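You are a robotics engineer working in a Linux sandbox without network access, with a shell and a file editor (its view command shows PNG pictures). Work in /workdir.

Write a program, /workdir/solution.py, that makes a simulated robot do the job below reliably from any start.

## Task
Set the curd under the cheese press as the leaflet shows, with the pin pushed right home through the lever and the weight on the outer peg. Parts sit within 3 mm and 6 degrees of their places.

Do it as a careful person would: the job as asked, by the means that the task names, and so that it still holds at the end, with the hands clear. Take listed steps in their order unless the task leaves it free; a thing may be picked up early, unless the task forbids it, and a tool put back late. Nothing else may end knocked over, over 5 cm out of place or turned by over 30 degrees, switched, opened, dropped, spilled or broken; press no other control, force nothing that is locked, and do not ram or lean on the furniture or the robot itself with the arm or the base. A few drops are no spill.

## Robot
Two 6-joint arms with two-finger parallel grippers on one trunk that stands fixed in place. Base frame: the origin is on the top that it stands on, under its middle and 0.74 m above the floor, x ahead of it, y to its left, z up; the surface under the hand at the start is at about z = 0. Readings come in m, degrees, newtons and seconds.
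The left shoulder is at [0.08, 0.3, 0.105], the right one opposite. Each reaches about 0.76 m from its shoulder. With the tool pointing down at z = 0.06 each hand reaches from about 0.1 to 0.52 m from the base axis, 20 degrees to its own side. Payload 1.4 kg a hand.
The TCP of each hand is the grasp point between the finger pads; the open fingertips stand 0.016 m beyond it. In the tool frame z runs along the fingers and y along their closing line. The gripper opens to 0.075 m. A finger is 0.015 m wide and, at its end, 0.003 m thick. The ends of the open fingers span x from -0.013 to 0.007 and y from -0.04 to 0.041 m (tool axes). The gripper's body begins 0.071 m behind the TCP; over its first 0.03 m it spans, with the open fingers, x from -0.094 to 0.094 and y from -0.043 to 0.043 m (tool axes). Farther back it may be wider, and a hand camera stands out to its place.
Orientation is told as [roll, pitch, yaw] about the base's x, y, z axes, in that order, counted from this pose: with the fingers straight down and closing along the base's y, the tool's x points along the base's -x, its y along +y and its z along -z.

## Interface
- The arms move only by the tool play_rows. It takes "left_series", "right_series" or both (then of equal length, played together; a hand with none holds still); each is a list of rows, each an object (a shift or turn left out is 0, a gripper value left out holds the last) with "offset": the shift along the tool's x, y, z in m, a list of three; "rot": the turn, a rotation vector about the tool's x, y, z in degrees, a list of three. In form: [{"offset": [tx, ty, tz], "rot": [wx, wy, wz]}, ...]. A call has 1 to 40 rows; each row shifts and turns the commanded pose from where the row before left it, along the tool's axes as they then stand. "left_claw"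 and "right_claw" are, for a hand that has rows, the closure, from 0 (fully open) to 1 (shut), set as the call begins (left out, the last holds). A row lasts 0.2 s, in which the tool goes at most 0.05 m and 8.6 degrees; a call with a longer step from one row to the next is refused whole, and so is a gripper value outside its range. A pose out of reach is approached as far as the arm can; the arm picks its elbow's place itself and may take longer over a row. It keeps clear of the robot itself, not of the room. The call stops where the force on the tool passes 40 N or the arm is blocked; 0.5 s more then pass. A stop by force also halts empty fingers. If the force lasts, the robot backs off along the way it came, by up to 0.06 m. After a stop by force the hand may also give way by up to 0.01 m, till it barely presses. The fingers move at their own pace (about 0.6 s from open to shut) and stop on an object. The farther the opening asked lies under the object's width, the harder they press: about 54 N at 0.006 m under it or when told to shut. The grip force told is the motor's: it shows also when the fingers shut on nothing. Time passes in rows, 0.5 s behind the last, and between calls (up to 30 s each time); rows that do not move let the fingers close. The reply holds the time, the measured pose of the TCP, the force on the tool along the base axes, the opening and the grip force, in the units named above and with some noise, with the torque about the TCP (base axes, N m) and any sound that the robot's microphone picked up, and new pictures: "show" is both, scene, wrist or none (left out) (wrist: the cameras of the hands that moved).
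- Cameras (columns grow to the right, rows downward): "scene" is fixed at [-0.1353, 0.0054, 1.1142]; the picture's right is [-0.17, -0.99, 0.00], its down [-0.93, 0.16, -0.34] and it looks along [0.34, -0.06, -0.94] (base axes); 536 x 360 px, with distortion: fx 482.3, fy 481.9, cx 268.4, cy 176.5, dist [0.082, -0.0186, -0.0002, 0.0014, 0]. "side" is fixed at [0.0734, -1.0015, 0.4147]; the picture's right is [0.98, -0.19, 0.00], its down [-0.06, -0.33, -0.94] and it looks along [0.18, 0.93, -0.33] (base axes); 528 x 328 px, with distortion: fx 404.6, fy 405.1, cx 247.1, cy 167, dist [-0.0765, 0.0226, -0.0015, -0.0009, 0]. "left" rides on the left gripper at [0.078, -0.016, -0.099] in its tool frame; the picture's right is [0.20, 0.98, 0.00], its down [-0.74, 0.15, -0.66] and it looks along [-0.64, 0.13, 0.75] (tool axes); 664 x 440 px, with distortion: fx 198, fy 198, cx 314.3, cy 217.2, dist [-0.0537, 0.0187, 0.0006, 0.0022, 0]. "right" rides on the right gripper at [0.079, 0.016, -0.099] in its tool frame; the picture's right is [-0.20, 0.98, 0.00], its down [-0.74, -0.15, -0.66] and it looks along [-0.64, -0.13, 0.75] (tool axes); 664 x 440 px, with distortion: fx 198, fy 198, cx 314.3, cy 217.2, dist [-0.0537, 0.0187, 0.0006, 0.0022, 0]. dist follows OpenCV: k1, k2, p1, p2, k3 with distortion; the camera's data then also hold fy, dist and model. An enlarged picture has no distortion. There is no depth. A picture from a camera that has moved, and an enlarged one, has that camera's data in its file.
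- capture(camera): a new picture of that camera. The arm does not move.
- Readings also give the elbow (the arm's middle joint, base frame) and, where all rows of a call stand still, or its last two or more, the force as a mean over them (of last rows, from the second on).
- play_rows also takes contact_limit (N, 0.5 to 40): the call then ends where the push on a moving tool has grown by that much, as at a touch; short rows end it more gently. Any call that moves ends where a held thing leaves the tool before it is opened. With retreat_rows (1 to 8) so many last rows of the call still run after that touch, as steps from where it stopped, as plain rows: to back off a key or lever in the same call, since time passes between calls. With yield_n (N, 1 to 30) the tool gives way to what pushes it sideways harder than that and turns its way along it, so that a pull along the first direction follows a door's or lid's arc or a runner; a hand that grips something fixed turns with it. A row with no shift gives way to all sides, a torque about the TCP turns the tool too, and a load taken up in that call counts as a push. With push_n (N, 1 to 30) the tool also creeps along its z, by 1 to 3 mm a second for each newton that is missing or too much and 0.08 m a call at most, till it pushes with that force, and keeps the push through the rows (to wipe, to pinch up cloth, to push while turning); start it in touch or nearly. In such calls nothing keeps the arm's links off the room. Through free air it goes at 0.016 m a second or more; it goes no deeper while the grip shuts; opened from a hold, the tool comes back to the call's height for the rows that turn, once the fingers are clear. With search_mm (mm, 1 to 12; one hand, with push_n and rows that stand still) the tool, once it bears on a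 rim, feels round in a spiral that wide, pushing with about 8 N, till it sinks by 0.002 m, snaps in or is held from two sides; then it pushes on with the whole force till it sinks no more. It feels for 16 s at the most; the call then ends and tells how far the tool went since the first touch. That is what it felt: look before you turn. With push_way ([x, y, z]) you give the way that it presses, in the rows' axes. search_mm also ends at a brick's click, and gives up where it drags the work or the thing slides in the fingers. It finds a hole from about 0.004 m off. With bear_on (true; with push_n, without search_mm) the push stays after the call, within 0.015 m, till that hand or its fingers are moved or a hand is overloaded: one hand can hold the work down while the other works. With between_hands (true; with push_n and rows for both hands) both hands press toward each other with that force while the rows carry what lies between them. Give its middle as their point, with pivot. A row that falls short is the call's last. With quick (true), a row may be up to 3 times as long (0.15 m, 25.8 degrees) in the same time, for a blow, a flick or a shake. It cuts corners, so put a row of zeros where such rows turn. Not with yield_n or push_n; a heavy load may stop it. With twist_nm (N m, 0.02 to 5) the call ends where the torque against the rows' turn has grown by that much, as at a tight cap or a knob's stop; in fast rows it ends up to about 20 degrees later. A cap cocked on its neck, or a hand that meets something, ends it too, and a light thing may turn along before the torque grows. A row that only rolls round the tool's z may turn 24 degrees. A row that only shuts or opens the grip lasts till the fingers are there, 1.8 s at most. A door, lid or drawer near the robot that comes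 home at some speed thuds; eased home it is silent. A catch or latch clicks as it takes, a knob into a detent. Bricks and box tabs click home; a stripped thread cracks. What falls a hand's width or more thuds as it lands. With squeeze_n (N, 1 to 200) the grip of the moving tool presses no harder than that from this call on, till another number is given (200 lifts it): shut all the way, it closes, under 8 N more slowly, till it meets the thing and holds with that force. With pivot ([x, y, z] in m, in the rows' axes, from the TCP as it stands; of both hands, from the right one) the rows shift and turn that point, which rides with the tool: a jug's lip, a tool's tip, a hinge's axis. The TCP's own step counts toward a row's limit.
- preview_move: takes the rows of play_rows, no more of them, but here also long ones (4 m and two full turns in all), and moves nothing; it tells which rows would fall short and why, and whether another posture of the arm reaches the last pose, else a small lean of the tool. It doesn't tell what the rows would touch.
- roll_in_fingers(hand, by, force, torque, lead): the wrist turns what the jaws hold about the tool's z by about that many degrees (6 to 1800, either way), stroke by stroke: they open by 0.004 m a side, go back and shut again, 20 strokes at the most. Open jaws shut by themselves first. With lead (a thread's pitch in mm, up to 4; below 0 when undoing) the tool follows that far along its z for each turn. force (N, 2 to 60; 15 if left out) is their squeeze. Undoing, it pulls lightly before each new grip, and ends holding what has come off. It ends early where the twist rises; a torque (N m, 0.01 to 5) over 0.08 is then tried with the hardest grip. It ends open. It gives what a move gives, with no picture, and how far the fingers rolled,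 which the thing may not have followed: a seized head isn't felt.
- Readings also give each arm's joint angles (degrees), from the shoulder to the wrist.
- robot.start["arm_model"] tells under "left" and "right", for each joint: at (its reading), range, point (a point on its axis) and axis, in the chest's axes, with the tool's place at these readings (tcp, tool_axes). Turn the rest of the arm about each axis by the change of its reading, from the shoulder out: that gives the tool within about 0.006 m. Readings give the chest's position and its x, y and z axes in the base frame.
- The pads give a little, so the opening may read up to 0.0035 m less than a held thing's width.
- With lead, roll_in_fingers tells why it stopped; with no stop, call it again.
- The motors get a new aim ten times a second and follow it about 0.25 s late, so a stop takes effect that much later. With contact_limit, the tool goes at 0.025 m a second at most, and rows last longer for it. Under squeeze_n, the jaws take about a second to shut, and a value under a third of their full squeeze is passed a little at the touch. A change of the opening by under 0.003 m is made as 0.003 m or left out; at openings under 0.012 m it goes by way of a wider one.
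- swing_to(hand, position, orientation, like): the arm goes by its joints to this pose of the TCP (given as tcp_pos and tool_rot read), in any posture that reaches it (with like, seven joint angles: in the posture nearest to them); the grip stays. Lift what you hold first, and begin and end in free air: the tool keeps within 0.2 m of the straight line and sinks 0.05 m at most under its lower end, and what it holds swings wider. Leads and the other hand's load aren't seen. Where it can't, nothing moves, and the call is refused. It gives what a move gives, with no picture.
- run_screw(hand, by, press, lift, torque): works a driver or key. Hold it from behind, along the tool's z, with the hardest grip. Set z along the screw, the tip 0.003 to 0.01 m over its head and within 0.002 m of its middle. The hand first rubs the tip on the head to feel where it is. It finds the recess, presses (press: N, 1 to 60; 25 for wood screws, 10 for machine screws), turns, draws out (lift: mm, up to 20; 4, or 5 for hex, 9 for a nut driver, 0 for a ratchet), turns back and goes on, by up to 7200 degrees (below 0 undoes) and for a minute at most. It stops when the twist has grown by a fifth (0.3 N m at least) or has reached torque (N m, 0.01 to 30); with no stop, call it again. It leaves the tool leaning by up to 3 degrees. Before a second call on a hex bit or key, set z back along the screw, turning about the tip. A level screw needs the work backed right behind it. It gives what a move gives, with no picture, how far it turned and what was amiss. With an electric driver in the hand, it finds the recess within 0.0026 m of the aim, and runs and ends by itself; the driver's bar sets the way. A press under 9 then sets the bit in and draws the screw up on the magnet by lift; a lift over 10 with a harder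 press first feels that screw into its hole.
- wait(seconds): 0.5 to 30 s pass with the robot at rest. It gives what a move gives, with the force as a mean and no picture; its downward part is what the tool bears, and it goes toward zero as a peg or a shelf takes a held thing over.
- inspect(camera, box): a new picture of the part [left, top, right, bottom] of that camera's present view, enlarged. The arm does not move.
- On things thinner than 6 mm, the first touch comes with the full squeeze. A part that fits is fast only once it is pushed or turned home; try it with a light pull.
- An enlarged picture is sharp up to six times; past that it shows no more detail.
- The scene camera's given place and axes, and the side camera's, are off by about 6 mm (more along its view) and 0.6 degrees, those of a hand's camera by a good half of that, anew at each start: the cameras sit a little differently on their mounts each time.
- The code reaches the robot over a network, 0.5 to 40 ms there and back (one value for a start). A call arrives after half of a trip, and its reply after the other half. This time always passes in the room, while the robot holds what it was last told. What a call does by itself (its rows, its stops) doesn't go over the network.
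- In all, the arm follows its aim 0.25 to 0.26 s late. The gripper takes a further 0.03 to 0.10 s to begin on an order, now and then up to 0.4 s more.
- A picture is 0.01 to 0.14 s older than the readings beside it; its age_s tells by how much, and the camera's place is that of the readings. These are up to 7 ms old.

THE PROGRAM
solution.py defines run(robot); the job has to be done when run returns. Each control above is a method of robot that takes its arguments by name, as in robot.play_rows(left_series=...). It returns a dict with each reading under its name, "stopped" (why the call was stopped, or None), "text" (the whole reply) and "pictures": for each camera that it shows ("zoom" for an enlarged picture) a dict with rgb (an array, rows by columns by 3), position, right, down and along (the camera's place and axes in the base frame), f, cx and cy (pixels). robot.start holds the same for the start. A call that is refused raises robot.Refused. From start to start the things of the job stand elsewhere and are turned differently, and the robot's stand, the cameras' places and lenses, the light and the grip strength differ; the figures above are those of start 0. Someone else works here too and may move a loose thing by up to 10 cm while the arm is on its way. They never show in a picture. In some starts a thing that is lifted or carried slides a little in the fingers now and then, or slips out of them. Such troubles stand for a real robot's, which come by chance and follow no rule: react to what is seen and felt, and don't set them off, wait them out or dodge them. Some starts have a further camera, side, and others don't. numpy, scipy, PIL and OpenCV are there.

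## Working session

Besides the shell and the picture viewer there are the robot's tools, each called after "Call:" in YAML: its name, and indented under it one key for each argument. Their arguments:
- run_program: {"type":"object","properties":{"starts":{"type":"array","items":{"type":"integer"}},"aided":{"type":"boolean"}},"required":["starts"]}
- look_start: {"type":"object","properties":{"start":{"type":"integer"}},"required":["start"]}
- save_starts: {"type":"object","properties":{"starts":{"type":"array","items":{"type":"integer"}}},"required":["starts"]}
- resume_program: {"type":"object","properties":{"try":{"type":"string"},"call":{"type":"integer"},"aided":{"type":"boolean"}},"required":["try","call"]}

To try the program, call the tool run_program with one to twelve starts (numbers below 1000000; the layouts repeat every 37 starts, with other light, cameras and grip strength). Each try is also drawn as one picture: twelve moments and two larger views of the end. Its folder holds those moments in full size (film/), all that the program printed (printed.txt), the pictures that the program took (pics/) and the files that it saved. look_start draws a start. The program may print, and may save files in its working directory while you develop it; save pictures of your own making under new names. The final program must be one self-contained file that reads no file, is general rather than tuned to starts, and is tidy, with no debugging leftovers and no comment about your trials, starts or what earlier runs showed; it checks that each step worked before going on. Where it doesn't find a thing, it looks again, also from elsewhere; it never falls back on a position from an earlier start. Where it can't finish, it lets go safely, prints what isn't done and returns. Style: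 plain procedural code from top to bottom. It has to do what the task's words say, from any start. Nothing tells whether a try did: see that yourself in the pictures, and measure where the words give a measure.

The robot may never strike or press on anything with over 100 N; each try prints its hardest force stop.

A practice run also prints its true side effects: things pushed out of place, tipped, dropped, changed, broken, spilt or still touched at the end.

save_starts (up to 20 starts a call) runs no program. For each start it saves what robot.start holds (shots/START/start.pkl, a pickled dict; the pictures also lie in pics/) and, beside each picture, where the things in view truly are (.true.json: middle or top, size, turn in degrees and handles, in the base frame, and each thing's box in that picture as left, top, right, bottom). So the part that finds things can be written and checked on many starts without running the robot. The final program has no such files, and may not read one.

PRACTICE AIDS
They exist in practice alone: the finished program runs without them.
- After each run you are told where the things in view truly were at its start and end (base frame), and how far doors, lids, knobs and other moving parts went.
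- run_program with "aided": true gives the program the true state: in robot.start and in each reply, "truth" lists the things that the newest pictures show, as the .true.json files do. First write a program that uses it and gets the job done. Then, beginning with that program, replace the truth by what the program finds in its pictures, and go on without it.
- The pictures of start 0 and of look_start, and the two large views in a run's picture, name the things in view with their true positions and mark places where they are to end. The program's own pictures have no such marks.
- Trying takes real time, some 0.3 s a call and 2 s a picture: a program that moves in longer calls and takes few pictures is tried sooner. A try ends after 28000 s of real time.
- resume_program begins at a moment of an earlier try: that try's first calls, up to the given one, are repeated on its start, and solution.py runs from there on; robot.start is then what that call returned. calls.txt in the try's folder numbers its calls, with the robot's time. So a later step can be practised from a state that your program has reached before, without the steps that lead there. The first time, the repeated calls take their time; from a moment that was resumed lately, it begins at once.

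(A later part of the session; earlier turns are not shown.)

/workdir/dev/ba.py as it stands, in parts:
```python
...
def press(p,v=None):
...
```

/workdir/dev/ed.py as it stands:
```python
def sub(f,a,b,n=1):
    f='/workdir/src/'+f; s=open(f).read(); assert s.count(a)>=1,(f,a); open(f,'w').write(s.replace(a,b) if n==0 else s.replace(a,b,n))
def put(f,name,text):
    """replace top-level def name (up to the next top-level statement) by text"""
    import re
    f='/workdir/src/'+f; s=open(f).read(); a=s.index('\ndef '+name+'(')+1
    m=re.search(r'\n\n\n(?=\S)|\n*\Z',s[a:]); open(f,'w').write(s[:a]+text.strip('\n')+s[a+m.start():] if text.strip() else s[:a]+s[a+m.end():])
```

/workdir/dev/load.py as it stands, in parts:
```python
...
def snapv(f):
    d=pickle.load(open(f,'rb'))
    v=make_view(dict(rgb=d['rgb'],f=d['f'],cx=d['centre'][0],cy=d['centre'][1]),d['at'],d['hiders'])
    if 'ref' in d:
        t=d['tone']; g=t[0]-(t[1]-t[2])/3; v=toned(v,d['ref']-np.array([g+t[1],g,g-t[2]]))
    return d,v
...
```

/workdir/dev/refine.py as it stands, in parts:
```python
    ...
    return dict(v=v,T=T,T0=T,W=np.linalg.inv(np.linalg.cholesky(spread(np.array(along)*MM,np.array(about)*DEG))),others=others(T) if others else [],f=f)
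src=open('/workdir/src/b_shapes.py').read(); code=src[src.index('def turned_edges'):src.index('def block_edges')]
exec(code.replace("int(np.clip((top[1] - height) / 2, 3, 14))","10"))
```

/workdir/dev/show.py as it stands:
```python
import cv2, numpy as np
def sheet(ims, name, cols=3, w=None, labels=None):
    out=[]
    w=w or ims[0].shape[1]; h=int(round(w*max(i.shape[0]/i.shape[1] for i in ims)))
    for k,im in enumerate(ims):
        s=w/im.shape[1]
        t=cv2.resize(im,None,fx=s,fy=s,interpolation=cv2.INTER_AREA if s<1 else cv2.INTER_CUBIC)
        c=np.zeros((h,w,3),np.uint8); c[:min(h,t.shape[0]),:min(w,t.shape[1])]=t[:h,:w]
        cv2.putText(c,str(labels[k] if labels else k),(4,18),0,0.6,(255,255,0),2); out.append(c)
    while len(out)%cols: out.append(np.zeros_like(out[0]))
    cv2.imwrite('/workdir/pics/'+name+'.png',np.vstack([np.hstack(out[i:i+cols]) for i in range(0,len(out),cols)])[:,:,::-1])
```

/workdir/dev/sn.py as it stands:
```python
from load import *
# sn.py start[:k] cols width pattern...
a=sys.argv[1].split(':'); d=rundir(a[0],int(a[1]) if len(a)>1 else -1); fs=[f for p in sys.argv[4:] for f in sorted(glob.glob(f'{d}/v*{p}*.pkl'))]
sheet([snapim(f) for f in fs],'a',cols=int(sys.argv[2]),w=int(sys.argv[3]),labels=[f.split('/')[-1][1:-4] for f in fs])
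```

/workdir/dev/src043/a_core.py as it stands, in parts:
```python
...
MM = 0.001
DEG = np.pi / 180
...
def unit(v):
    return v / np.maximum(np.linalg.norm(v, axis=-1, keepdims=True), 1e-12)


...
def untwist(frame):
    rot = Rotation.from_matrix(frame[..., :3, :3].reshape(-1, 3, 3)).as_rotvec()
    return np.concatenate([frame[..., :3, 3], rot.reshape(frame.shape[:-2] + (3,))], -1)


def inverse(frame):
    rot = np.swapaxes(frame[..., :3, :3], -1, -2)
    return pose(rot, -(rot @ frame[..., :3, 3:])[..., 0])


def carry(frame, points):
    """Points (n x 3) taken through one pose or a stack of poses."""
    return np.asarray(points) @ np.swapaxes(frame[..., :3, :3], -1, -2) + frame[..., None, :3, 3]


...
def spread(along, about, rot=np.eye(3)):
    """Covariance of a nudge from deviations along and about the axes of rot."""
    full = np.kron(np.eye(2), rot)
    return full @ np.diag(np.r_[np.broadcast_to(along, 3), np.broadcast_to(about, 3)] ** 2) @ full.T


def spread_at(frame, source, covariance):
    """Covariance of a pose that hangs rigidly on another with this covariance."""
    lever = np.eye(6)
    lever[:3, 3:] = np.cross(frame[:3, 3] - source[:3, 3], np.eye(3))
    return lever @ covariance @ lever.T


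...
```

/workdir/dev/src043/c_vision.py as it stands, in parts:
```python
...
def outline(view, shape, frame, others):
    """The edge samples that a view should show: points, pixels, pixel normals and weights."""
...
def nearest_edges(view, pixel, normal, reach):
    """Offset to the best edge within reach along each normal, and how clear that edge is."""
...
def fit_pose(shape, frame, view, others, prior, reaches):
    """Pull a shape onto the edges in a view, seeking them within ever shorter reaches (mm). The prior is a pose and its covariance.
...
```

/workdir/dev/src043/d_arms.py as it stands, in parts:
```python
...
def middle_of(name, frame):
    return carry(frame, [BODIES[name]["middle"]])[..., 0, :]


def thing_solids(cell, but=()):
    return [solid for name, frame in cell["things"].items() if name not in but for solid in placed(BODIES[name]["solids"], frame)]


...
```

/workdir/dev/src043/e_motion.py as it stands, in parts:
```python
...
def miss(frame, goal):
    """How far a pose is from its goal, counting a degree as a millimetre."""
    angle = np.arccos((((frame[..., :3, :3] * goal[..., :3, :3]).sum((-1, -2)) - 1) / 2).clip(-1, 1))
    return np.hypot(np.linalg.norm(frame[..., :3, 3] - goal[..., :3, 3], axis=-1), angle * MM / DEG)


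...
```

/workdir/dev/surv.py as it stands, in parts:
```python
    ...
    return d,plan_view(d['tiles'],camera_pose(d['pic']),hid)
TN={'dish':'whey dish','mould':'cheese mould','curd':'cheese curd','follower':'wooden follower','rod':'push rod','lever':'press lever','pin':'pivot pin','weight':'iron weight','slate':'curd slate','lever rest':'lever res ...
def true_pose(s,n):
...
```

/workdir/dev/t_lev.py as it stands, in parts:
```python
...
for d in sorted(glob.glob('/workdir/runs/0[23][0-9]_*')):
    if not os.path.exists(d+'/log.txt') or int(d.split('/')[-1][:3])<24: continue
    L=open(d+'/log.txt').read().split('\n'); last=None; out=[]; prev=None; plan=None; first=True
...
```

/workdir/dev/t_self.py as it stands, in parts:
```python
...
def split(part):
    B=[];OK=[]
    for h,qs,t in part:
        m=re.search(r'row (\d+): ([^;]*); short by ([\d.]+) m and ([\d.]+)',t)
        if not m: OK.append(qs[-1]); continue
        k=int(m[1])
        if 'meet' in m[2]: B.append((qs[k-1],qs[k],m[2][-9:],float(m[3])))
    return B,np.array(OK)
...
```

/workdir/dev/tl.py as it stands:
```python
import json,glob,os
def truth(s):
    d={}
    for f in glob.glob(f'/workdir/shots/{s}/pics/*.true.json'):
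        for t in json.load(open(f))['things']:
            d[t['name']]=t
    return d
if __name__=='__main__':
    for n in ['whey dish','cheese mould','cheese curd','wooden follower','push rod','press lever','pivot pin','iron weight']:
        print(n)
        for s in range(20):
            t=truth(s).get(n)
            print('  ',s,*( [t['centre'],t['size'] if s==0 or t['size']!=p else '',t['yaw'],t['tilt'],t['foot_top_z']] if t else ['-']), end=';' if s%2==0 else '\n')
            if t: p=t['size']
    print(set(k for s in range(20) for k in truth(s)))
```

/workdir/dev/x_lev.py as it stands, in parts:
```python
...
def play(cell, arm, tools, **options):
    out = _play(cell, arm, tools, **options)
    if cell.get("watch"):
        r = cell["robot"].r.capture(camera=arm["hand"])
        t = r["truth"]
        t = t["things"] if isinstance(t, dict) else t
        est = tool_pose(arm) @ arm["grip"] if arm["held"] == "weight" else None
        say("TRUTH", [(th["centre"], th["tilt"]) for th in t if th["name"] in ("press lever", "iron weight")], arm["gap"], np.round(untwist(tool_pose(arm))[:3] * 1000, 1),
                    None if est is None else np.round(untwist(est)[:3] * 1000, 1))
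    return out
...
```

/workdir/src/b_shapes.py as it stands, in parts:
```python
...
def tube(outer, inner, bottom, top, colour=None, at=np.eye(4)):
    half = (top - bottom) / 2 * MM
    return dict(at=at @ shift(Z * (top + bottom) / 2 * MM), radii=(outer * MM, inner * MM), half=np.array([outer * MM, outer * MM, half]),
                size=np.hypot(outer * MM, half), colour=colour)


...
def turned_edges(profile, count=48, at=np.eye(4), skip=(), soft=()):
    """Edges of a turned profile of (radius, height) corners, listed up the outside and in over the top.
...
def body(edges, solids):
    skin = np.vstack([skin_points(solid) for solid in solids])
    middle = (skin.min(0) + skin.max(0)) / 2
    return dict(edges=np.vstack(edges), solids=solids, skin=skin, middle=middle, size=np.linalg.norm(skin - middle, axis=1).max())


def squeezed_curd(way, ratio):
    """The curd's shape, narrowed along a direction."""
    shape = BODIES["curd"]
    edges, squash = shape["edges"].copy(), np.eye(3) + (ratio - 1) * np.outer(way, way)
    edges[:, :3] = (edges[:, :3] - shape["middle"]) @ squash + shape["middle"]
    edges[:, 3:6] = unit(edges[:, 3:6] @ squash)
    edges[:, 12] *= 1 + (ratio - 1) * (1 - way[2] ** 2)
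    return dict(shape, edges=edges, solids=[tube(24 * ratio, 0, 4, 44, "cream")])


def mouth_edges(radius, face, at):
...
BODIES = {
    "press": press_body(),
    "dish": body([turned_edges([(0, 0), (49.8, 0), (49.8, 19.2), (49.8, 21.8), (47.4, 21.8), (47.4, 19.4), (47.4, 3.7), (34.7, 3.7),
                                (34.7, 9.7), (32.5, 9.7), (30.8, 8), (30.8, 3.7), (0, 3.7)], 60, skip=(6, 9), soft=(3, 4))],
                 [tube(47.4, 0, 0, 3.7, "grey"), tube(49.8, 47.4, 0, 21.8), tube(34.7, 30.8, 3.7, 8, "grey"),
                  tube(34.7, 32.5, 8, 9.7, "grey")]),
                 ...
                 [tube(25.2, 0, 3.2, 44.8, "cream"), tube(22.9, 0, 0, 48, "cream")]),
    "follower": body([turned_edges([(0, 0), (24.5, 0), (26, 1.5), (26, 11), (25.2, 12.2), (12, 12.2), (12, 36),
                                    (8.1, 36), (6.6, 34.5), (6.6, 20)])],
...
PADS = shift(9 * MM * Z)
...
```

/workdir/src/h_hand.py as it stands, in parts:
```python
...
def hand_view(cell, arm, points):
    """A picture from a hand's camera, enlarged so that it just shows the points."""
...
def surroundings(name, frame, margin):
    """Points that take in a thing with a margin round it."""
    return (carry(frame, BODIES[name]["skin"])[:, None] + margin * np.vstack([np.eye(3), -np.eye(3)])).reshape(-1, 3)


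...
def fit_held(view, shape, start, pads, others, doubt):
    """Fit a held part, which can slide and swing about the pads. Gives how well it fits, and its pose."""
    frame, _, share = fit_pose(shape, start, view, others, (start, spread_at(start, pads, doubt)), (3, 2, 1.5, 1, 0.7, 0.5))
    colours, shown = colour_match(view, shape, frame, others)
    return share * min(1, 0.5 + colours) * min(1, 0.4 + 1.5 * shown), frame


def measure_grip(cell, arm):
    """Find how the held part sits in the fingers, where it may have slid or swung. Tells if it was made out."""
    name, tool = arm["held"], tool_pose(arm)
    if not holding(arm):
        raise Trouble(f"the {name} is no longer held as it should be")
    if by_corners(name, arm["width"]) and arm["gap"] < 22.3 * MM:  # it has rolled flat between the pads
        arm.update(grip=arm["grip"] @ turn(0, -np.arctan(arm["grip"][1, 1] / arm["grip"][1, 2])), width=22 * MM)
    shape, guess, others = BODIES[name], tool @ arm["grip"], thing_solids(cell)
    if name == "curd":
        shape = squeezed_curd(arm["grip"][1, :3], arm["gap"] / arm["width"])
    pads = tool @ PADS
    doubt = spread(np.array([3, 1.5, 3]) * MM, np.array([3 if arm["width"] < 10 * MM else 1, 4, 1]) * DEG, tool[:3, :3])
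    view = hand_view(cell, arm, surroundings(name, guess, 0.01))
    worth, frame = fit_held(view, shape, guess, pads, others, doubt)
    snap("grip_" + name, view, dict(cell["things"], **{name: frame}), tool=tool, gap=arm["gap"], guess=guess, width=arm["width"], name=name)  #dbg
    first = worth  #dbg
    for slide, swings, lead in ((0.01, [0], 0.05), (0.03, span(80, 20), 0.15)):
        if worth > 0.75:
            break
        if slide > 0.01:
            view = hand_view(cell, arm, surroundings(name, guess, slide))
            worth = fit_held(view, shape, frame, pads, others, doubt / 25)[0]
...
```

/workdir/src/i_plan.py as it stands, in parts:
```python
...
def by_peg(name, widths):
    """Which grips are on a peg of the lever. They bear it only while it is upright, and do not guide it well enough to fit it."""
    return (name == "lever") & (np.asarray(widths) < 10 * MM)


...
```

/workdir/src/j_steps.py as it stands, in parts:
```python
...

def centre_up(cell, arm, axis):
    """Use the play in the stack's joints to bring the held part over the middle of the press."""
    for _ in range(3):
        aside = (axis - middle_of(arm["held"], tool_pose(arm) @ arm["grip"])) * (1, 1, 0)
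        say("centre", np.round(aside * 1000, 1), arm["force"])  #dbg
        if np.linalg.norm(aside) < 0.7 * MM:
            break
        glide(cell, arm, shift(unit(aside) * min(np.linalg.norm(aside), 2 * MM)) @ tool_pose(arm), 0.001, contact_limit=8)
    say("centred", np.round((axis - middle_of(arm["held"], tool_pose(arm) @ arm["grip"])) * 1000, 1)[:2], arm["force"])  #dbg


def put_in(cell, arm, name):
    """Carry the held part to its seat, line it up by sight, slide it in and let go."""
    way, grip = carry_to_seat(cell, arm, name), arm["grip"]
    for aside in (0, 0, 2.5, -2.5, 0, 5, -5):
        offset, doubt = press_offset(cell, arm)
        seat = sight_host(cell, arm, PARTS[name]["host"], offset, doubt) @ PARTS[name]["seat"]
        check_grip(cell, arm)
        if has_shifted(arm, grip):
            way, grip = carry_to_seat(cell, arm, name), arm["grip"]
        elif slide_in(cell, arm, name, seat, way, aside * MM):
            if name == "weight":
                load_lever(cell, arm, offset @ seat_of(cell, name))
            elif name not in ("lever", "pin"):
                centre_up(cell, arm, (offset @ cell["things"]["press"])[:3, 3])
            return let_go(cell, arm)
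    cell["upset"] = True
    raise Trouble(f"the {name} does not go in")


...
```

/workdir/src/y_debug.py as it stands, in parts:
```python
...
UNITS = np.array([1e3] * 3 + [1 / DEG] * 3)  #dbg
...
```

View /workdir/pics/a.png

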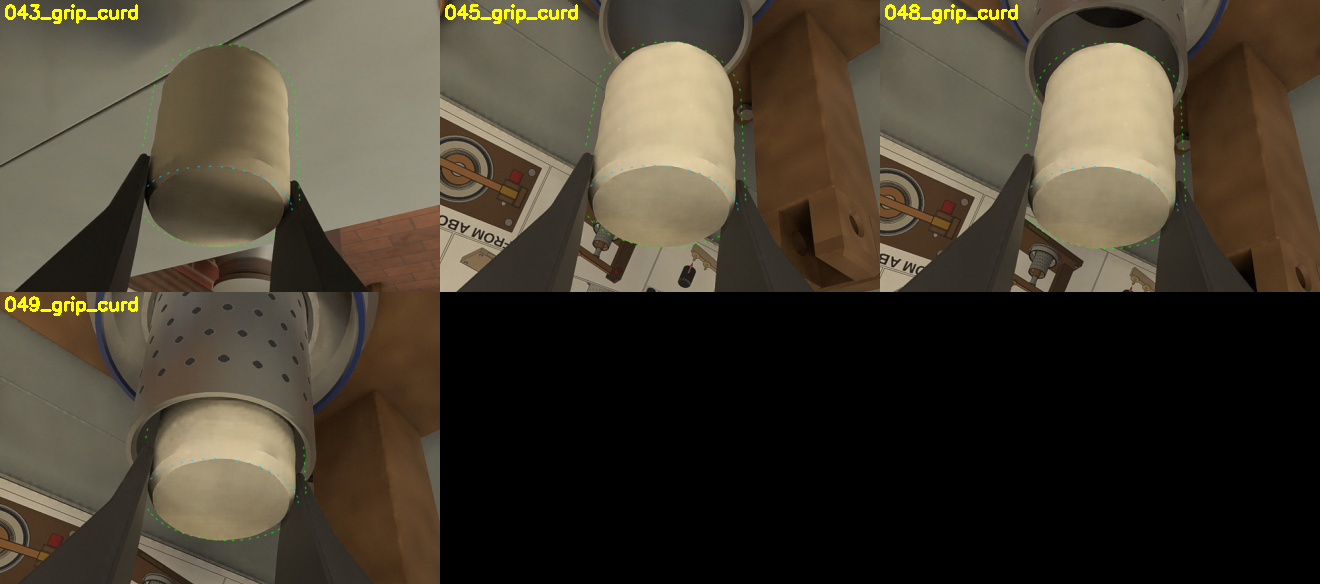

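```bash
cd /workdir/dev; export OMP_NUM_THREADS=1 OPENBLAS_NUM_THREADS=1; cat > t_curd.py <<'E'
from load import *
S=[]
for r in sorted(glob.glob('/workdir/runs/050_*')):
    fs=sorted(glob.glob(r+'/v*_grip_curd.pkl'))
    d0,_=snapv(fs[0]); g0=inverse(d0['tool'])@d0['guess']
    for f in fs[:3]:
        d,v=snapv(f)
        if miss(inverse(d['tool'])@d['things']['curd'],g0)<6*MM: S.append((d,v,g0))
print(len(S),np.round([d['gap']*1000 for d,_,_ in S],1))
def shape_of(way,ratio,side,tall):
    shape=BODIES['curd']; other=np.cross(Z,way)
    sq=np.eye(3)+(ratio-1)*np.outer(way,way)+(side-1)*np.outer(other,other)+(tall-1)*np.outer(Z,Z)
    e=shape['edges'].copy(); e[:,:3]=(e[:,:3]-shape['middle'])@sq+shape['middle']; e[:,3:6]=unit(e[:,3:6]@sq); e[:,12]*=ratio
    return dict(shape,edges=e,solids=[tube(24*ratio,0,4,44,'cream')])
for extra,side,tall in [(0,1,1),(.4,1,1),(.8,1,1),(1.2,1,1),(0,1.02,1.02),(.4,1.02,1.02),(.8,1.02,1.02),(1.2,1.02,1.02),(.8,1.04,1.04),(1.6,1.04,1.04),(.8,1.04,1),(.8,1,1.04),(.8,1.02,1),(.8,1,1.02)]:
    D=[];W=[];R=[]
    for d,v,g0 in S:
        tool=d['tool']; pads=tool@PADS; guess=tool@g0; sh=shape_of(unit(g0[1,:3]*(1,1,0)),(d['gap']+extra*MM)/d['width'],side,tall)
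        doubt=spread(np.array([3,1.5,3])*MM,np.array([1,4,1])*DEG,tool[:3,:3]); oth=thing_solids(d,['curd'])
        w,fr=fit_held(v,sh,guess,pads,oth,doubt); w,fr=fit_held(v,sh,fr,pads,oth,doubt)
        p,px,n,wt=outline(v,sh,fr,oth); off,cl=nearest_edges(v,px,n,6); R.append(np.average(np.minimum(abs(off),3),weights=wt*cl+1e-9))
        D.append((middle_of('curd',inverse(tool)@fr)-middle_of('curd',g0))*1000); W.append(w)
    print(extra,side,tall,'worth %.3f resid %.3f'%(np.mean(W),np.mean(R)),np.mean(D,0),np.std(D,0),flush=True)
E
python t_curd.py
```

```text
35 [43.7 43.7 43.7 42.9 42.9 42.9 44.4 44.4 44.4 44.7 44.7 44.7 44.4 44.4 44.4 44.4 44.4 44.4 44.8 44.8 44.3 44.3 44.3 44.6 44.6 44.6 44.5 44.5 44.5 44.5 44.5 44.5 44.2
 44.2 44.2]
0 1 1 worth 0.840 resid 0.782 [ 0.43  0.13 -0.17] [0.67 0.42 0.54]
0.4 1 1 worth 0.913 resid 0.628 [0.23 0.11 0.11] [0.65 0.35 0.49]
0.8 1 1 worth 0.889 resid 0.649 [-0.14  0.08  0.54] [0.65 0.3  0.56]
1.2 1 1 worth 0.853 resid 0.794 [-0.57  0.06  1.17] [0.82 0.29 0.6 ]
0 1.02 1.02 worth 0.705 resid 1.023 [0.4  0.11 0.53] [1.2  0.42 1.42]
0.4 1.02 1.02 worth 0.737 resid 0.998 [-0.41  0.1   1.44] [0.95 0.34 1.09]
0.8 1.02 1.02 worth 0.819 resid 0.814 [-0.91  0.07  2.07] [0.76 0.31 0.83]
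1.2 1.02 1.02 worth 0.907 resid 0.639 [-1.16  0.03  2.45] [0.68 0.33 0.56]
0.8 1.04 1.04 worth 0.697 resid 0.913 [-0.42  0.07  1.35] [0.87 0.29 1.31]
1.6 1.04 1.04 worth 0.776 resid 0.844 [-2.03 -0.01  3.41] [0.93 0.38 1.55]
0.8 1.04 1 worth 0.846 resid 0.737 [-0.78  0.09  1.46] [0.81 0.3  0.6 ]
0.8 1 1.04 worth 0.782 resid 0.863 [-0.8   0.06  2.23] [0.83 0.3  1.21]
0.8 1.02 1 worth 0.901 resid 0.619 [-0.42  0.08  0.97] [0.72 0.3  0.53]
0.8 1 1.02 worth 0.897 resid 0.662 [-0.48  0.05  1.48] [0.66 0.31 0.78]
```

```bash
cd /workdir/dev; export OMP_NUM_THREADS=1 OPENBLAS_NUM_THREADS=1; cat > t_curd2.py <<'E'
from load import *
import re
def true_at(r,tag,name):
    last=None
    for l in open(r+'/log.txt'):
        if l.startswith('TRUE '+name): last=np.array(eval(l[l.index('['):l.index(']')+1]),float)
        if tag in l: return last
for name,tn,pat in (('curd','cheese curd','look_curd'),('follower','wooden follower','look_follower'),('mould','cheese mould','look_mould'),('weight','iron weight','look_weight')):
  S=[]
  for r in sorted(glob.glob('/workdir/runs/050_*')):
    for f in sorted(glob.glob(r+f'/v*_{pat}.pkl'))[-2:]:
        d,v=snapv(f); S.append((d,v,true_at(r,f.split('/')[-1][:-4],tn)))
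  for R,H in ([(25.2,48),(25.5,48),(25.5,48.5),(25.8,48)] if name=='curd' else [(0,0)]):
    sh=body([turned_edges([(0, 0), (R-2.3, 0), (R, 3.2), (R, H-3.2), (R-2.3, H), (0, H)], soft=(2, 3))],[tube(R, 0, 3.2, H-3.2, "cream"), tube(R-2.3, 0, 0, H, "cream")]) if R else BODIES[name]
    E=[];Q=[]
    for d,v,t in S:
        fr=d['things'][name]
        for _ in range(2): fr,_,share=fit_pose(sh,fr,v,[],(fr,spread(4*MM,3*DEG)),(2,1.5,1,.7))
        m=carry(fr,[sh['middle']])[0]; e=m*1000-t; u=unit(m-v['at'][:3,3])
        p,px,n,wt=outline(v,sh,fr,[]); off,cl=nearest_edges(v,px,n,6); Q.append(np.average(np.minimum(abs(off),3),weights=wt*cl+1e-9))
        E.append(np.r_[e,e@u])
    print(name,R,H,'resid %.3f'%np.mean(Q),np.median(E,0),np.std(E,0))
E
python t_curd2.py
```

```text
curd 25.2 48 resid 0.368 [ 0.06  0.45  1.82 -0.73] [1.77 0.81 0.8  1.63]
curd 25.5 48 resid 0.413 [0.33 0.83 0.57 0.78] [1.72 1.15 0.91 1.67]
curd 25.5 48.5 resid 0.369 [0.6  0.9  0.18 1.31] [1.8  1.22 0.9  1.65]
curd 25.8 48 resid 0.545 [ 1.45  1.3  -0.56  2.72] [1.97 1.75 1.08 1.72]
follower 0 0 resid 0.433 [-0.73  0.5   1.2  -1.02] [1.02 1.22 0.64 0.95]
mould 0 0 resid 0.482 [0.7  0.83 0.54 0.4 ] [1.82 1.4  1.08 1.49]
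weight 0 0 resid 0.384 [-0.51 -1.29  0.25  0.48] [1.41 1.2  2.23 0.85]
```

```bash
cd /workdir/dev; python - <<'E'
from ed import *
put('b_shapes.py','squeezed_curd','''
def squeezed_curd(way, ratio):
    """The curd's shape, narrowed along a direction and bulging a little across it."""
    shape, across = BODIES["curd"], np.cross(Z, way)
    edges, squash = shape["edges"].copy(), np.eye(3) + (ratio - 1) * (np.outer(way, way) - 0.18 * np.outer(across, across))
    edges[:, :3] = (edges[:, :3] - shape["middle"]) @ squash + shape["middle"]
    edges[:, 3:6] = unit(edges[:, 3:6] @ squash)
    edges[:, 12] *= 1 + (ratio - 1) * (1 - way[2] ** 2)
    return dict(shape, edges=edges, solids=[tube(24 * ratio, 0, 4, 44, "cream")])
''')
sub('h_hand.py','arm["gap"] / arm["width"])','(arm["gap"] + 0.8 * MM) / arm["width"])')
sub('j_steps.py','''                centre_up(cell, arm, (offset @ cell["things"]["press"])[:3, 3])
''','''                centre_up(cell, arm, offset)
''')
sub('j_steps.py','''def centre_up(cell, arm, axis):
    """Use the play in the stack's joints to bring the held part over the middle of the press."""
''','''def centre_up(cell, arm, offset):
    """Use the play in the stack's joints to bring the held part over the middle of the press."""
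    axis = (offset @ cell["things"]["press"])[:3, 3]
    if arm["held"] == "follower":  # it draws the curd along, which has more play
        axis = axis + 0.35 * (axis - middle_of("curd", offset @ cell["things"]["curd"]))
''')
E
cd ..; for s in 157 166 169 179 177 154; do echo == $s; grep -v "^\[v\|settle\|^feel\|^TRUE\|^choose\|checkpoint" runs/050_start$s/log.txt | grep -B7 -A9 "^TROUBLE" | cut -c1-140; done
```

```text
== 157
plan left 5.36 2 [-11.  29.  92.  60.   1. -16.] vetoes 0
look dish 0.93 [ 0.3 -0.7  0.4  0.1 -0.3 -0. ] [395.2 170.8   9.4]
plan left 5.4 2 [-11.  29.  92.  60.   1. -16.] vetoes 0
closed dish 0.0042 [-0.9  0.7 -0.2 -0.2 -0.2 -0. ]
grip dish 0.5 0.89 [-2.2  1.1 -0.3 -0.1 -0.2 -0.1] 0.0042
plan left 2.63 0 [-54.  22.  97.  62.   1.  62.] vetoes 0
TEXT 75 play_rows ['stopped in row 12 (left hand): the held thing left the tool; the commanded pose is now the measured one']
TROUBLE stopped in row 12 (left hand): the held thing left the tool; the commanded pose is now the measured one 
===== dish
survey {'leaflet': 0.81, 'cheeses': 0.76, 'dish': 0.91, 'curd': 0.86, 'lever': 0.64, 'follower': 0.86, 'pin': 0.62, 'slate': 0.9, 'weight': 
plan left 5.56 6 [-27.  28.  93.  60.   1.  59.] vetoes 0
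look dish 0.93 [-1.3  0.3 -1.2 -0.2  0.1  0. ] [445.  164.5  10. ]
plan left 5.51 6 [-27.  28.  94.  59.   1.  59.] vetoes 0
look dish 0.91 [ 0.   0.2  0.  -0.1 -0.  -0. ] [445.  164.8  10. ]
plan left 5.55 6 [-27.  27.  94.  59.   1.  59.] vetoes 0
closed dish 0.0048 [ 0.3  0.3  1.   0.  -0.2  0.2]
grip dish 0.9 0.9 [-2.  -1.3 -0.1 -0.1 -0.1  0.2] 0.0048
== 166
plan right 4.59 13 [-24. -11. 141.  67. -14.  37.] vetoes 0
look follower 0.85 [-0.   0.  -0.2 -0.2  0.6 -0. ] [ 168.  -279.8   20.1]
plan right 4.69 13 [-24. -11. 141.  67. -14.  37.] vetoes 0
closed follower 0.0227 [-0.6  0.  -0.   0.2  0.5 -0.4]
grip follower 0.95 0.95 [-0.3  0.7  0.3  0.2 -0.   0.1] 0.023
plan right 2.38 0 [  3.  -6. 119.  67. -22.  96.] vetoes 0
TEXT 213 play_rows ['stopped in row 1 (right hand): the held thing left the tool; the commanded pose is now the measured one']
TROUBLE stopped in row 1 (right hand): the held thing left the tool; the commanded pose is now the measured one 
press 0.9 [ 0.2  0.6 -0.2 -0.  -0.  -0. ]
placed curd True 0.88 [-0.8  2.  -0.1 -0.1  0.2 -0.2]
seated curd [-0.1  2.2  0.2]
===== follower
TEXT 219 play_rows ["right hand out of reach, approached as far as the arm can: row 7 (row 7: the arm can't take that pose from this posture
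survey {'leaflet': 0.91, 'cheeses': 0.81, 'dish': 0.92, 'curd': 0.92, 'lever': 0.73, 'follower': 0.87, 'pin': 0.62, 'slate': 0.9, 'weight': 
TEXT 238 play_rows ["right hand out of reach, approached as far as the arm can: row 8 (row 8: the arm can't take that pose from this posture
TEXT 239 play_rows ["right hand out of reach, approached as far as the arm can: row 2 (row 2: the arm can't take that pose from this posture
plan right 4.2 15 [-40.   6. 140.  69. -24.  31.] vetoes 0
--
plan right 5.72 15 [-40.  13. 116.  22.   0.   6.] vetoes 0
look weight 0.89 [-0.8 -0.9 -0.2 -0.6  0.3  0. ] [ 356.6 -553.1   23.5]
plan right 5.74 15 [-41.  13. 116.  22.   0.   6.] vetoes 0
closed weight 0.0435 [ 0.3  0.3  1.3 -0.  -0.1 -0.3]
grip weight 0.97 0.97 [ 0.   0.5 -0.3  0.6 -0.1 -0.3] 0.0435
plan right 2.87 0 [ -4. -23. 111.  63.  -5.  -0.] vetoes 0
TEXT 575 play_rows ['stopped in row 6 (right hand): the held thing left the tool; the commanded pose is now the measured one']
TROUBLE stopped in row 6 (right hand): the held thing left the tool; the commanded pose is now the measured one 
press 0.85 [ 0.6  0.3  0.6  0.1  0.  -0.1]
placed pin True 0.92 [ 0.3  1.2 -0.5  0.9 -0.6 -0. ]
seated pin [0.5 1.3 1.1]
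===== weight
survey {'leaflet': 0.91, 'cheeses': 0.81, 'dish': 0.92, 'curd': 0.92, 'lever': 0.73, 'follower': 0.87, 'pin': 0.62, 'slate': 0.9, 'weight': 
TEXT 599 play_rows ["right hand out of reach, approached as far as the arm can: row 8 (row 8: the arm can't take that pose from this posture
plan right 5.67 14 [-34.   8. 126.   6.  -5.  -1.] vetoes 0
look weight 0.84 [-1.2 -2.7  1.5 -0.5  0.3 -0. ] [ 391.9 -517.5   23.7]
plan right 5.58 14 [-35.   8. 126.   6.  -5.  -1.] vetoes 0
== 169
plan left 5.63 6 [-19.  22. 102.  57.   2.   9.] vetoes 0
look dish 0.94 [-1.1  1.9 -1.7  0.2 -0.2  0. ] [379.8 246.9   9.6]
plan left 5.55 6 [-18.  22. 102.  57.   2.   9.] vetoes 0
look dish 0.9 [ 0.1  0.8  0.1  0.2 -0.3  0. ] [379.9 247.7   9.7]
plan left 5.58 6 [-18.  22. 102.  57.   2.   9.] vetoes 0
closed dish 0.0047 [-0.3 -0.8 -0.8 -0.1 -0.1 -0.1]
TEXT 76 play_rows ['stopped in row 5 (left hand): the held thing left the tool; the commanded pose is now the measured one']
TROUBLE stopped in row 5 (left hand): the held thing left the tool; the commanded pose is now the measured one 
===== dish
  leaning rod 0.49 0.38
survey {'leaflet': 0.92, 'cheeses': 0.75, 'dish': 0.89, 'curd': 0.91, 'lever': 0.75, 'follower': 0.84, 'pin': 0.79, 'slate': 0.92, 'weight':
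plan left 5.56 6 [-11.  29.  91.  61.   2. -44.] vetoes 0
look dish 0.93 [-1.7  1.  -1.5  0.3 -0.1  0. ] [377.4 240.5   9.7]
plan left 5.51 6 [-11.  29.  91.  60.   2. -44.] vetoes 0
look dish 0.88 [ 0.2 -0.3  0.1  0.4 -0.2  0. ] [377.6 240.1   9.8]
plan left 5.56 6 [-11.  29.  91.  60.   2. -44.] vetoes 0
closed dish 0.005 [-0.3  0.1  0.4  0.  -0.2  0.1]
== 179
plan right 5.49 28 [-88. -26. 141.  50. -16. -54.] vetoes 0
look follower 0.94 [-0.3  0.1 -0.1 -0.8  0.6  0. ] [  99.6 -471.9   21.8]
plan right 5.67 28 [-88. -27. 141.  51. -16. -54.] vetoes 0
closed follower 0.0224 [-0.4  0.2 -1.4 -0.1 -0.  -0.3]
grip follower 0.96 0.96 [ 0.6 -0.2  0.2  1.1  0.3 -0.4] 0.0224
plan right 2.95 0 [  2. -20. 122.  55.  -5.  -9.] vetoes 0
TEXT 197 play_rows ['stopped in row 7 (right hand): the held thing left the tool; the commanded pose is now the measured one']
TROUBLE stopped in row 7 (right hand): the held thing left the tool; the commanded pose is now the measured one 
press 0.83 [-1.3  0.6  0.4  0.1  0.  -0.1]
placed curd True 0.71 [ 0.6  2.8  0.3  0.3 -0.   0. ]
seated curd [0.3 2.9 0.3]
===== follower
survey {'leaflet': 0.92, 'cheeses': 0.75, 'dish': 0.93, 'curd': 0.9, 'lever': 0.7, 'follower': 0.89, 'pin': 0.79, 'slate': 0.86, 'weight': 0
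plan right 5.72 28 [-57. -25. 141.  44. -13. -38.] vetoes 0
look follower 0.88 [-0.1 -3.4  2.5 -0.4  0.3  0. ] [ 188.8 -451.9   20.3]
plan right 5.6 28 [-58. -25. 141.  45. -13. -39.] vetoes 0
look follower 0.93 [-0.1 -0.  -0.2 -0.4  0.3 -0. ] [ 188.8 -451.8   20.1]
== 177
roll [-1.   0.4 -2.7  0.2  0.4 -0. ] [ 4.4 -0.5 -1.4]
roll [-0.5  0.5 -2.   0.2 -0.3 -0.1] [ 3.7 -0.1  1.2]
roll [ 1.2  0.2 -2.2 -0.  -0.1  0. ] [ 1.4 -1.1  0.9]
roll [ 0.9  1.1 -1.7  0.1  0.   0.2] [ 3.2 -1.2  1.1]
roll [ 0.4  0.7 -1.6  0.1 -0.4 -0. ] [0.4 0.2 1. ]
roll [-1.3  0.7 -2.4  0.4  0.1 -0.4] [ 0.9 -0.4  0.2]
grip lever 0.33 0.35 [ 0.4  0.5  0.3  0.6 -0.5 -0.1] 0.0067
TROUBLE the lever is not in the fingers as it should be 
plan left 2.36 172 [-31.  24. 102.  22.  43.  46.] vetoes 0
grip lever 0.38 0.42 [ 0.2  0.5  0.5  0.4 -1.2 -0. ] 0.0067
===== lever
TEXT 345 play_rows ["right hand out of reach, approached as far as the arm can: row 8 (row 8: the arm can't take that pose from this posture
look lever 0.71 [ 1.   8.2 -4.3  0.1 -1.6 -4. ] [340.3 -22.5  19.1]
plan right 2.89 86 [39. 39. 77. 67. -8. 44.] vetoes 0
look lever 0.8 [-0.9 -3.7  1.  -0.2  1.   1.2] [339.7 -23.9  18.2]
plan right 2.62 86 [39. 40. 76. 68. -8. 42.] vetoes 0
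look lever 0.77 [ 1.5 -0.7  2.1  0.4  1.  -0.3] [341.3 -25.2  18.5]
== 154
===== dish
plan left 5.07 5 [-39.  36.  78.  58.   8.  48.] vetoes 0
look dish 0.9 [-1.  -0.  -1.9  0.1  0.4 -0. ] [448.9  37.3   9.3]
plan left 4.97 5 [-39.  36.  78.  58.   8.  48.] vetoes 0
look dish 0.1 [ 4.7  0.  -0.4 -0.7 -0.6 -0. ] [453.4  37.5   8.9]
  leaning dish 0.26 0.28
search near dish 0.28
TROUBLE the dish is not where it was 
===== dish
  leaning rod 0.47 0.55
survey {'leaflet': 0.87, 'cheeses': 0.83, 'dish': 0.92, 'curd': 0.91, 'lever': 0.79, 'follower': 0.88, 'pin': 0.6, 'slate': 0.35, 'weight': 
plan right 5.55 6 [27. 34. 83. 60.  0. 73.] vetoes 0
look dish 0.96 [ 0.   0.5 -1.2 -0.1 -0.1  0. ] [446.4 -50.    9.9]
plan right 5.51 6 [27. 34. 83. 60.  0. 73.] vetoes 0
look dish 0.94 [ 0.8 -0.2  1.  -0.  -0.2  0. ] [447.2 -50.1  10.8]
plan right 5.47 6 [27. 34. 83. 60.  0. 73.] vetoes 0
closed dish 0.0048 [ 0.   0.  -0.5  0.  -0.   0.4]
--
placed follower True 0.93 [ 0.2 -0.8  0.8 -0.4 -0.3 -0. ]
seated follower [0.8 0.8 0.5]
===== rod
plan right 5.66 16 [ 85.  10. 112.  27.  -2. -23.] vetoes 0
look rod 0.08 [-9.2 12.6 14.3  0.1  0.1  0. ] [115.3  94.8  36.2]
  leaning rod 0.35 0.29
search near rod 0.35
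TROUBLE the rod is not where it was 
===== rod
  leaning rod 0.47 0.37
survey {'leaflet': 0.87, 'cheeses': 0.81, 'dish': 0.92, 'curd': 0.91, 'lever': 0.79, 'follower': 0.88, 'pin': 0.63, 'slate': 0.9, 'weight': 
TEXT 253 play_rows ["right hand out of reach, approached as far as the arm can: row 8 (row 8: the arm can't take that pose from this posture
plan right 5.91 16 [10. 26. 89. 41. -1. -4.] vetoes 0
look rod 0.74 [ 0.9  1.5 -1.1  0.1 -0.3 -0. ] [ 498.  -227.7   21.3]
plan right 5.85 16 [10. 26. 89. 41. -1. -4.] vetoes 0
look rod 0.76 [ 0.2 -0.4 -0.3  0.1 -0.2  0. ] [ 498.1 -228.1   21. ]
plan right 5.88 16 [10. 27. 89. 41. -1. -4.] vetoes 0
```

```bash
cd /workdir; grep -n -B14 -A8 "^TROUBLE" runs/050_start177/log.txt | grep "\[v\|TRUE press lever\|grip"; ls runs/050_start177 | grep "grip.*lever"; cd dev; python sn.py 177 3 440 "grip*_lever"
```

```text
446-TRUE press lever [187, 140, 21] 44
448-TRUE press lever [181, 140, 24] 31
450-TRUE press lever [177, 138, 24] 18
452-TRUE press lever [173, 137, 24] 5
454-TRUE press lever [169, 136, 23] 8
456-TRUE press lever [167, 141, 57] 9
457-[v081_grip_lever]
458-[v082_gripw_lever]
459-grip lever 0.33 0.35 [ 0.4  0.5  0.3  0.6 -0.5 -0.1] 0.0067
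462-TRUE press lever [345, -21, 55] 8
463-[v083_grip_lever]
464-[v084_gripw_lever]
465-grip lever 0.38 0.42 [ 0.2  0.5  0.5  0.4 -1.2 -0. ] 0.0067
466-TRUE press lever [343, -21, 33] 8
467-TRUE press lever [343, -21, 30] 8
v076_grip_lever.pkl
v077_grip_lever.pkl
v081_grip_lever.pkl
v082_gripw_lever.pkl
v083_grip_lever.pkl
v084_gripw_lever.pkl
v088_grip_lever.pkl
v089_gripw_lever.pkl
v090_grip_lever.pkl
v091_gripw_lever.pkl
v093_grip_lever.pkl
v094_gripw_lever.pkl
v095_grip_lever.pkl
v096_gripw_lever.pkl
v097_grip_lever.pkl
v098_gripw_lever.pkl
v100_grip_lever.pkl
v101_grip_lever.pkl
v102_gripw_lever.pkl
v103_grip_lever.pkl
v104_gripw_lever.pkl
```

View /workdir/pics/a.png

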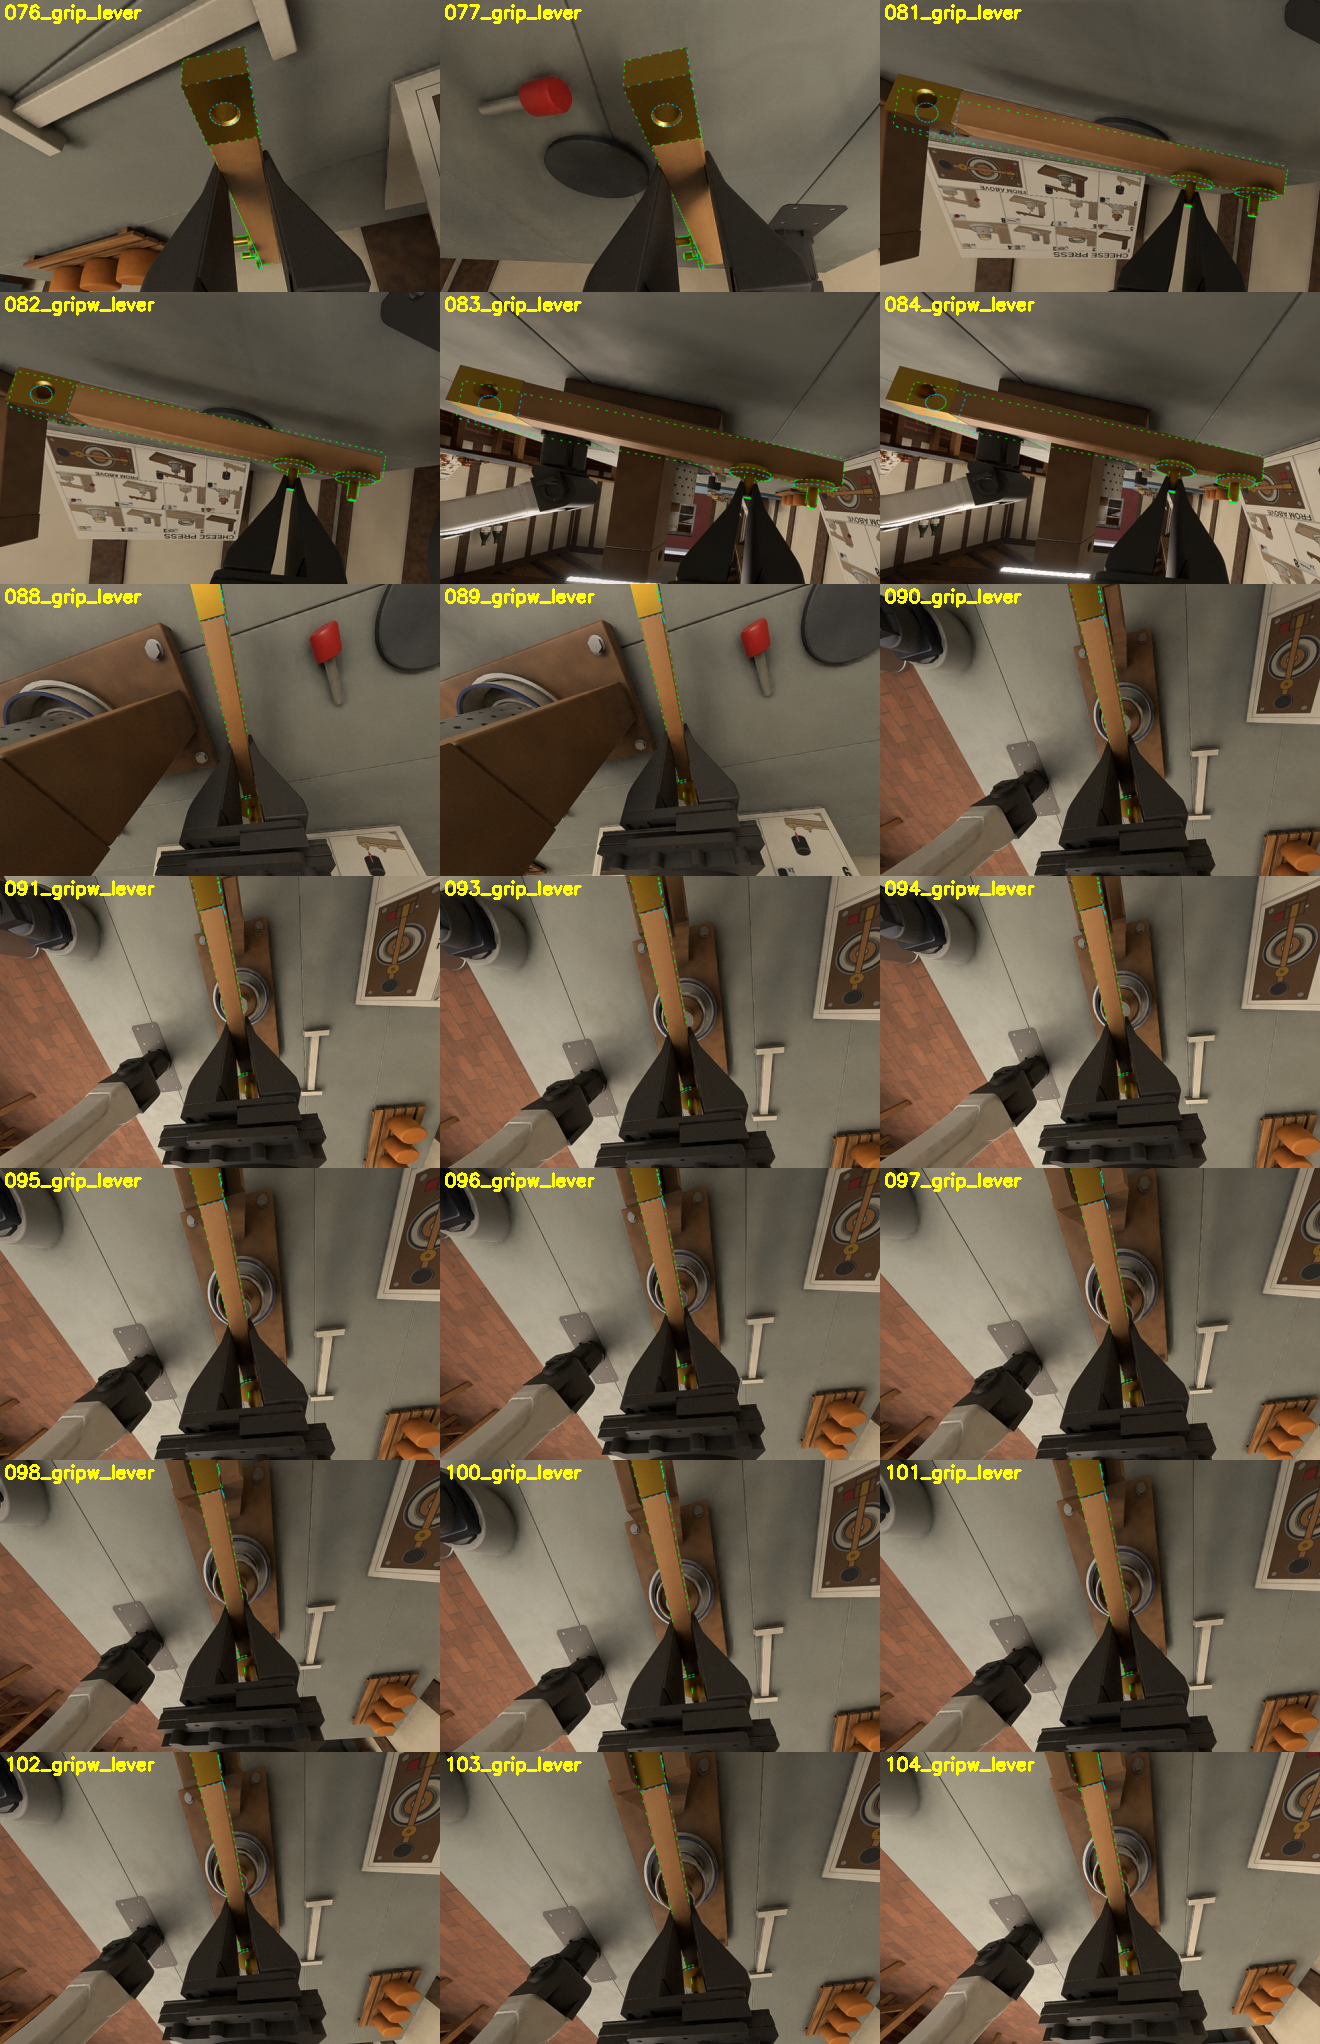

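```bash
cd /workdir/dev; export OMP_NUM_THREADS=1 OPENBLAS_NUM_THREADS=1; cat > t_peg.py <<'E'
from load import *
for f in sorted(glob.glob('/workdir/runs/0[45]*/v*_grip_lever.pkl')):
    d=pickle.load(open(f,'rb'))
    if d['width']>.01: continue
    d,v=snapv(f); tool=d['tool']; pads=tool@PADS; oth=thing_solids(d,['lever']); out=[]
    for ab,re in (((3,4,1),()),((3,4,3),()),((3,4,3),(8,6,4)),((3,4,3),(12,8,6,4))):
        doubt=spread(np.array([3,1.5,3])*MM,np.array(ab)*DEG,tool[:3,:3]); s=d['guess']
        fr,_,share=fit_pose(BODIES['lever'],s,v,oth,(s,spread_at(s,pads,doubt)),re+(3,2,1.5,1,.7,.5))
        out.append(f"{share:.2f} {np.round(untwist(inverse(pads)@fr@inverse(s)@pads)*UNITS).astype(int)}")
    print(f[14:-15],*out,sep=' | ')
E
python t_peg.py
```

```text
041_start62/v075 | 0.17 [0 0 0 1 0 0] | 0.18 [ 0  0  0  1 -1  0] | 0.28 [-1  0  1  1  0 -2] | 0.28 [-1  0  1  1  0 -2]
041_start62/v077 | 0.39 [0 0 0 0 0 0] | 0.37 [0 0 0 0 0 0] | 0.38 [0 0 0 0 0 0] | 0.38 [0 0 0 0 0 0]
041_start68/v076 | 0.68 [ 0 -1  1  0  0 -1] | 0.68 [ 0 -1  2  0  0 -1] | 0.68 [ 0 -1  2  0  0 -1] | 0.68 [ 0 -1  2  0  0 -1]
041_start68/v078 | 0.65 [-1  0  2 -1  0 -1] | 0.66 [-1  0  3 -1  0 -1] | 0.65 [-1  0  2 -1  0 -1] | 0.65 [-1  0  2 -1  0 -1]
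042_start66/v011 | 0.37 [ 0  0  1  0 -2  0] | 0.38 [ 0  0  1  0 -2  0] | 0.68 [ 3  0 -1  1 -8  2] | 0.70 [ 3  0 -1  1 -9  2]
042_start66/v013 | 0.74 [0 0 0 0 0 0] | 0.74 [0 0 0 0 0 0] | 0.74 [0 0 0 0 0 0] | 0.74 [0 0 0 0 0 0]
044_start66/v011 | 0.38 [0 0 1 0 0 0] | 0.40 [0 0 1 0 0 0] | 0.68 [ 0  1  1  1 -1  2] | 0.68 [ 0  1  1  1 -1  2]
044_start66/v013 | 0.73 [0 0 0 0 0 1] | 0.73 [0 0 1 0 0 1] | 0.72 [0 0 1 0 0 1] | 0.73 [0 0 1 0 0 1]
050_start160/v074 | 0.76 [0 0 1 1 0 0] | 0.75 [0 0 1 1 0 0] | 0.75 [0 0 1 1 0 0] | 0.76 [0 0 1 1 0 0]
050_start160/v075 | 0.73 [0 0 0 0 0 0] | 0.73 [0 0 0 0 0 0] | 0.73 [0 0 0 0 0 0] | 0.73 [0 0 0 0 0 0]
050_start175/v078 | 0.74 [ 0  0  0  0  0 -1] | 0.74 [ 0  0  0  0  0 -1] | 0.75 [ 0  0  0  0  0 -1] | 0.75 [ 0  0  0  0  0 -1]
050_start175/v080 | 0.73 [0 0 0 0 0 0] | 0.73 [0 0 0 0 0 0] | 0.73 [0 0 0 0 0 0] | 0.73 [0 0 0 0 0 0]
050_start177/v081 | 0.33 [ 0  0  0  1 -1  0] | 0.36 [ 0  1  0  1 -1  0] | 0.72 [ 3  1  0  1 -8  2] | 0.71 [ 3  1  0  1 -8  2]
050_start177/v083 | 0.38 [ 0  1  1  0 -1  0] | 0.34 [ 0  1  1  0 -2  0] | 0.32 [ 2  0  0  1 -4  1] | 0.74 [ 3  1 -1  1 -8  2]
050_start179/v079 | 0.71 [ 0 -1  1  0  0 -1] | 0.71 [ 0 -1  2  0  0 -1] | 0.72 [ 0 -1  2  0  0 -1] | 0.72 [ 0 -1  2  0  0 -1]
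050_start179/v081 | 0.77 [0 0 0 0 0 0] | 0.77 [0 0 0 0 0 0] | 0.77 [0 0 0 0 0 0] | 0.77 [0 0 0 0 0 0]
```

```bash
cd /workdir/dev; python - <<'E'
from ed import *
sub('h_hand.py','''    pads = tool @ PADS
    doubt = spread(np.array([3, 1.5, 3]) * MM, np.array([3 if arm["width"] < 10 * MM else 1, 4, 1]) * DEG, tool[:3, :3])
    view = hand_view(cell, arm, surroundings(name, guess, 0.01))
''','''    pads, loose = tool @ PADS, by_peg(name, arm["width"])
    about = np.array([3 if arm["width"] < 10 * MM else 1, 4, 3 if loose else 1])
    doubt = spread(np.array([3, 1.5, 3]) * MM, about * DEG, tool[:3, :3])
    view = hand_view(cell, arm, surroundings(name, guess, 0.01))
    if loose:
        guess = fit_pose(shape, guess, view, others, (guess, spread_at(guess, pads, doubt)), (12, 8, 6, 4))[0]
''')
E
cd ..; dev/go.sh
```

```text
(no output)
```

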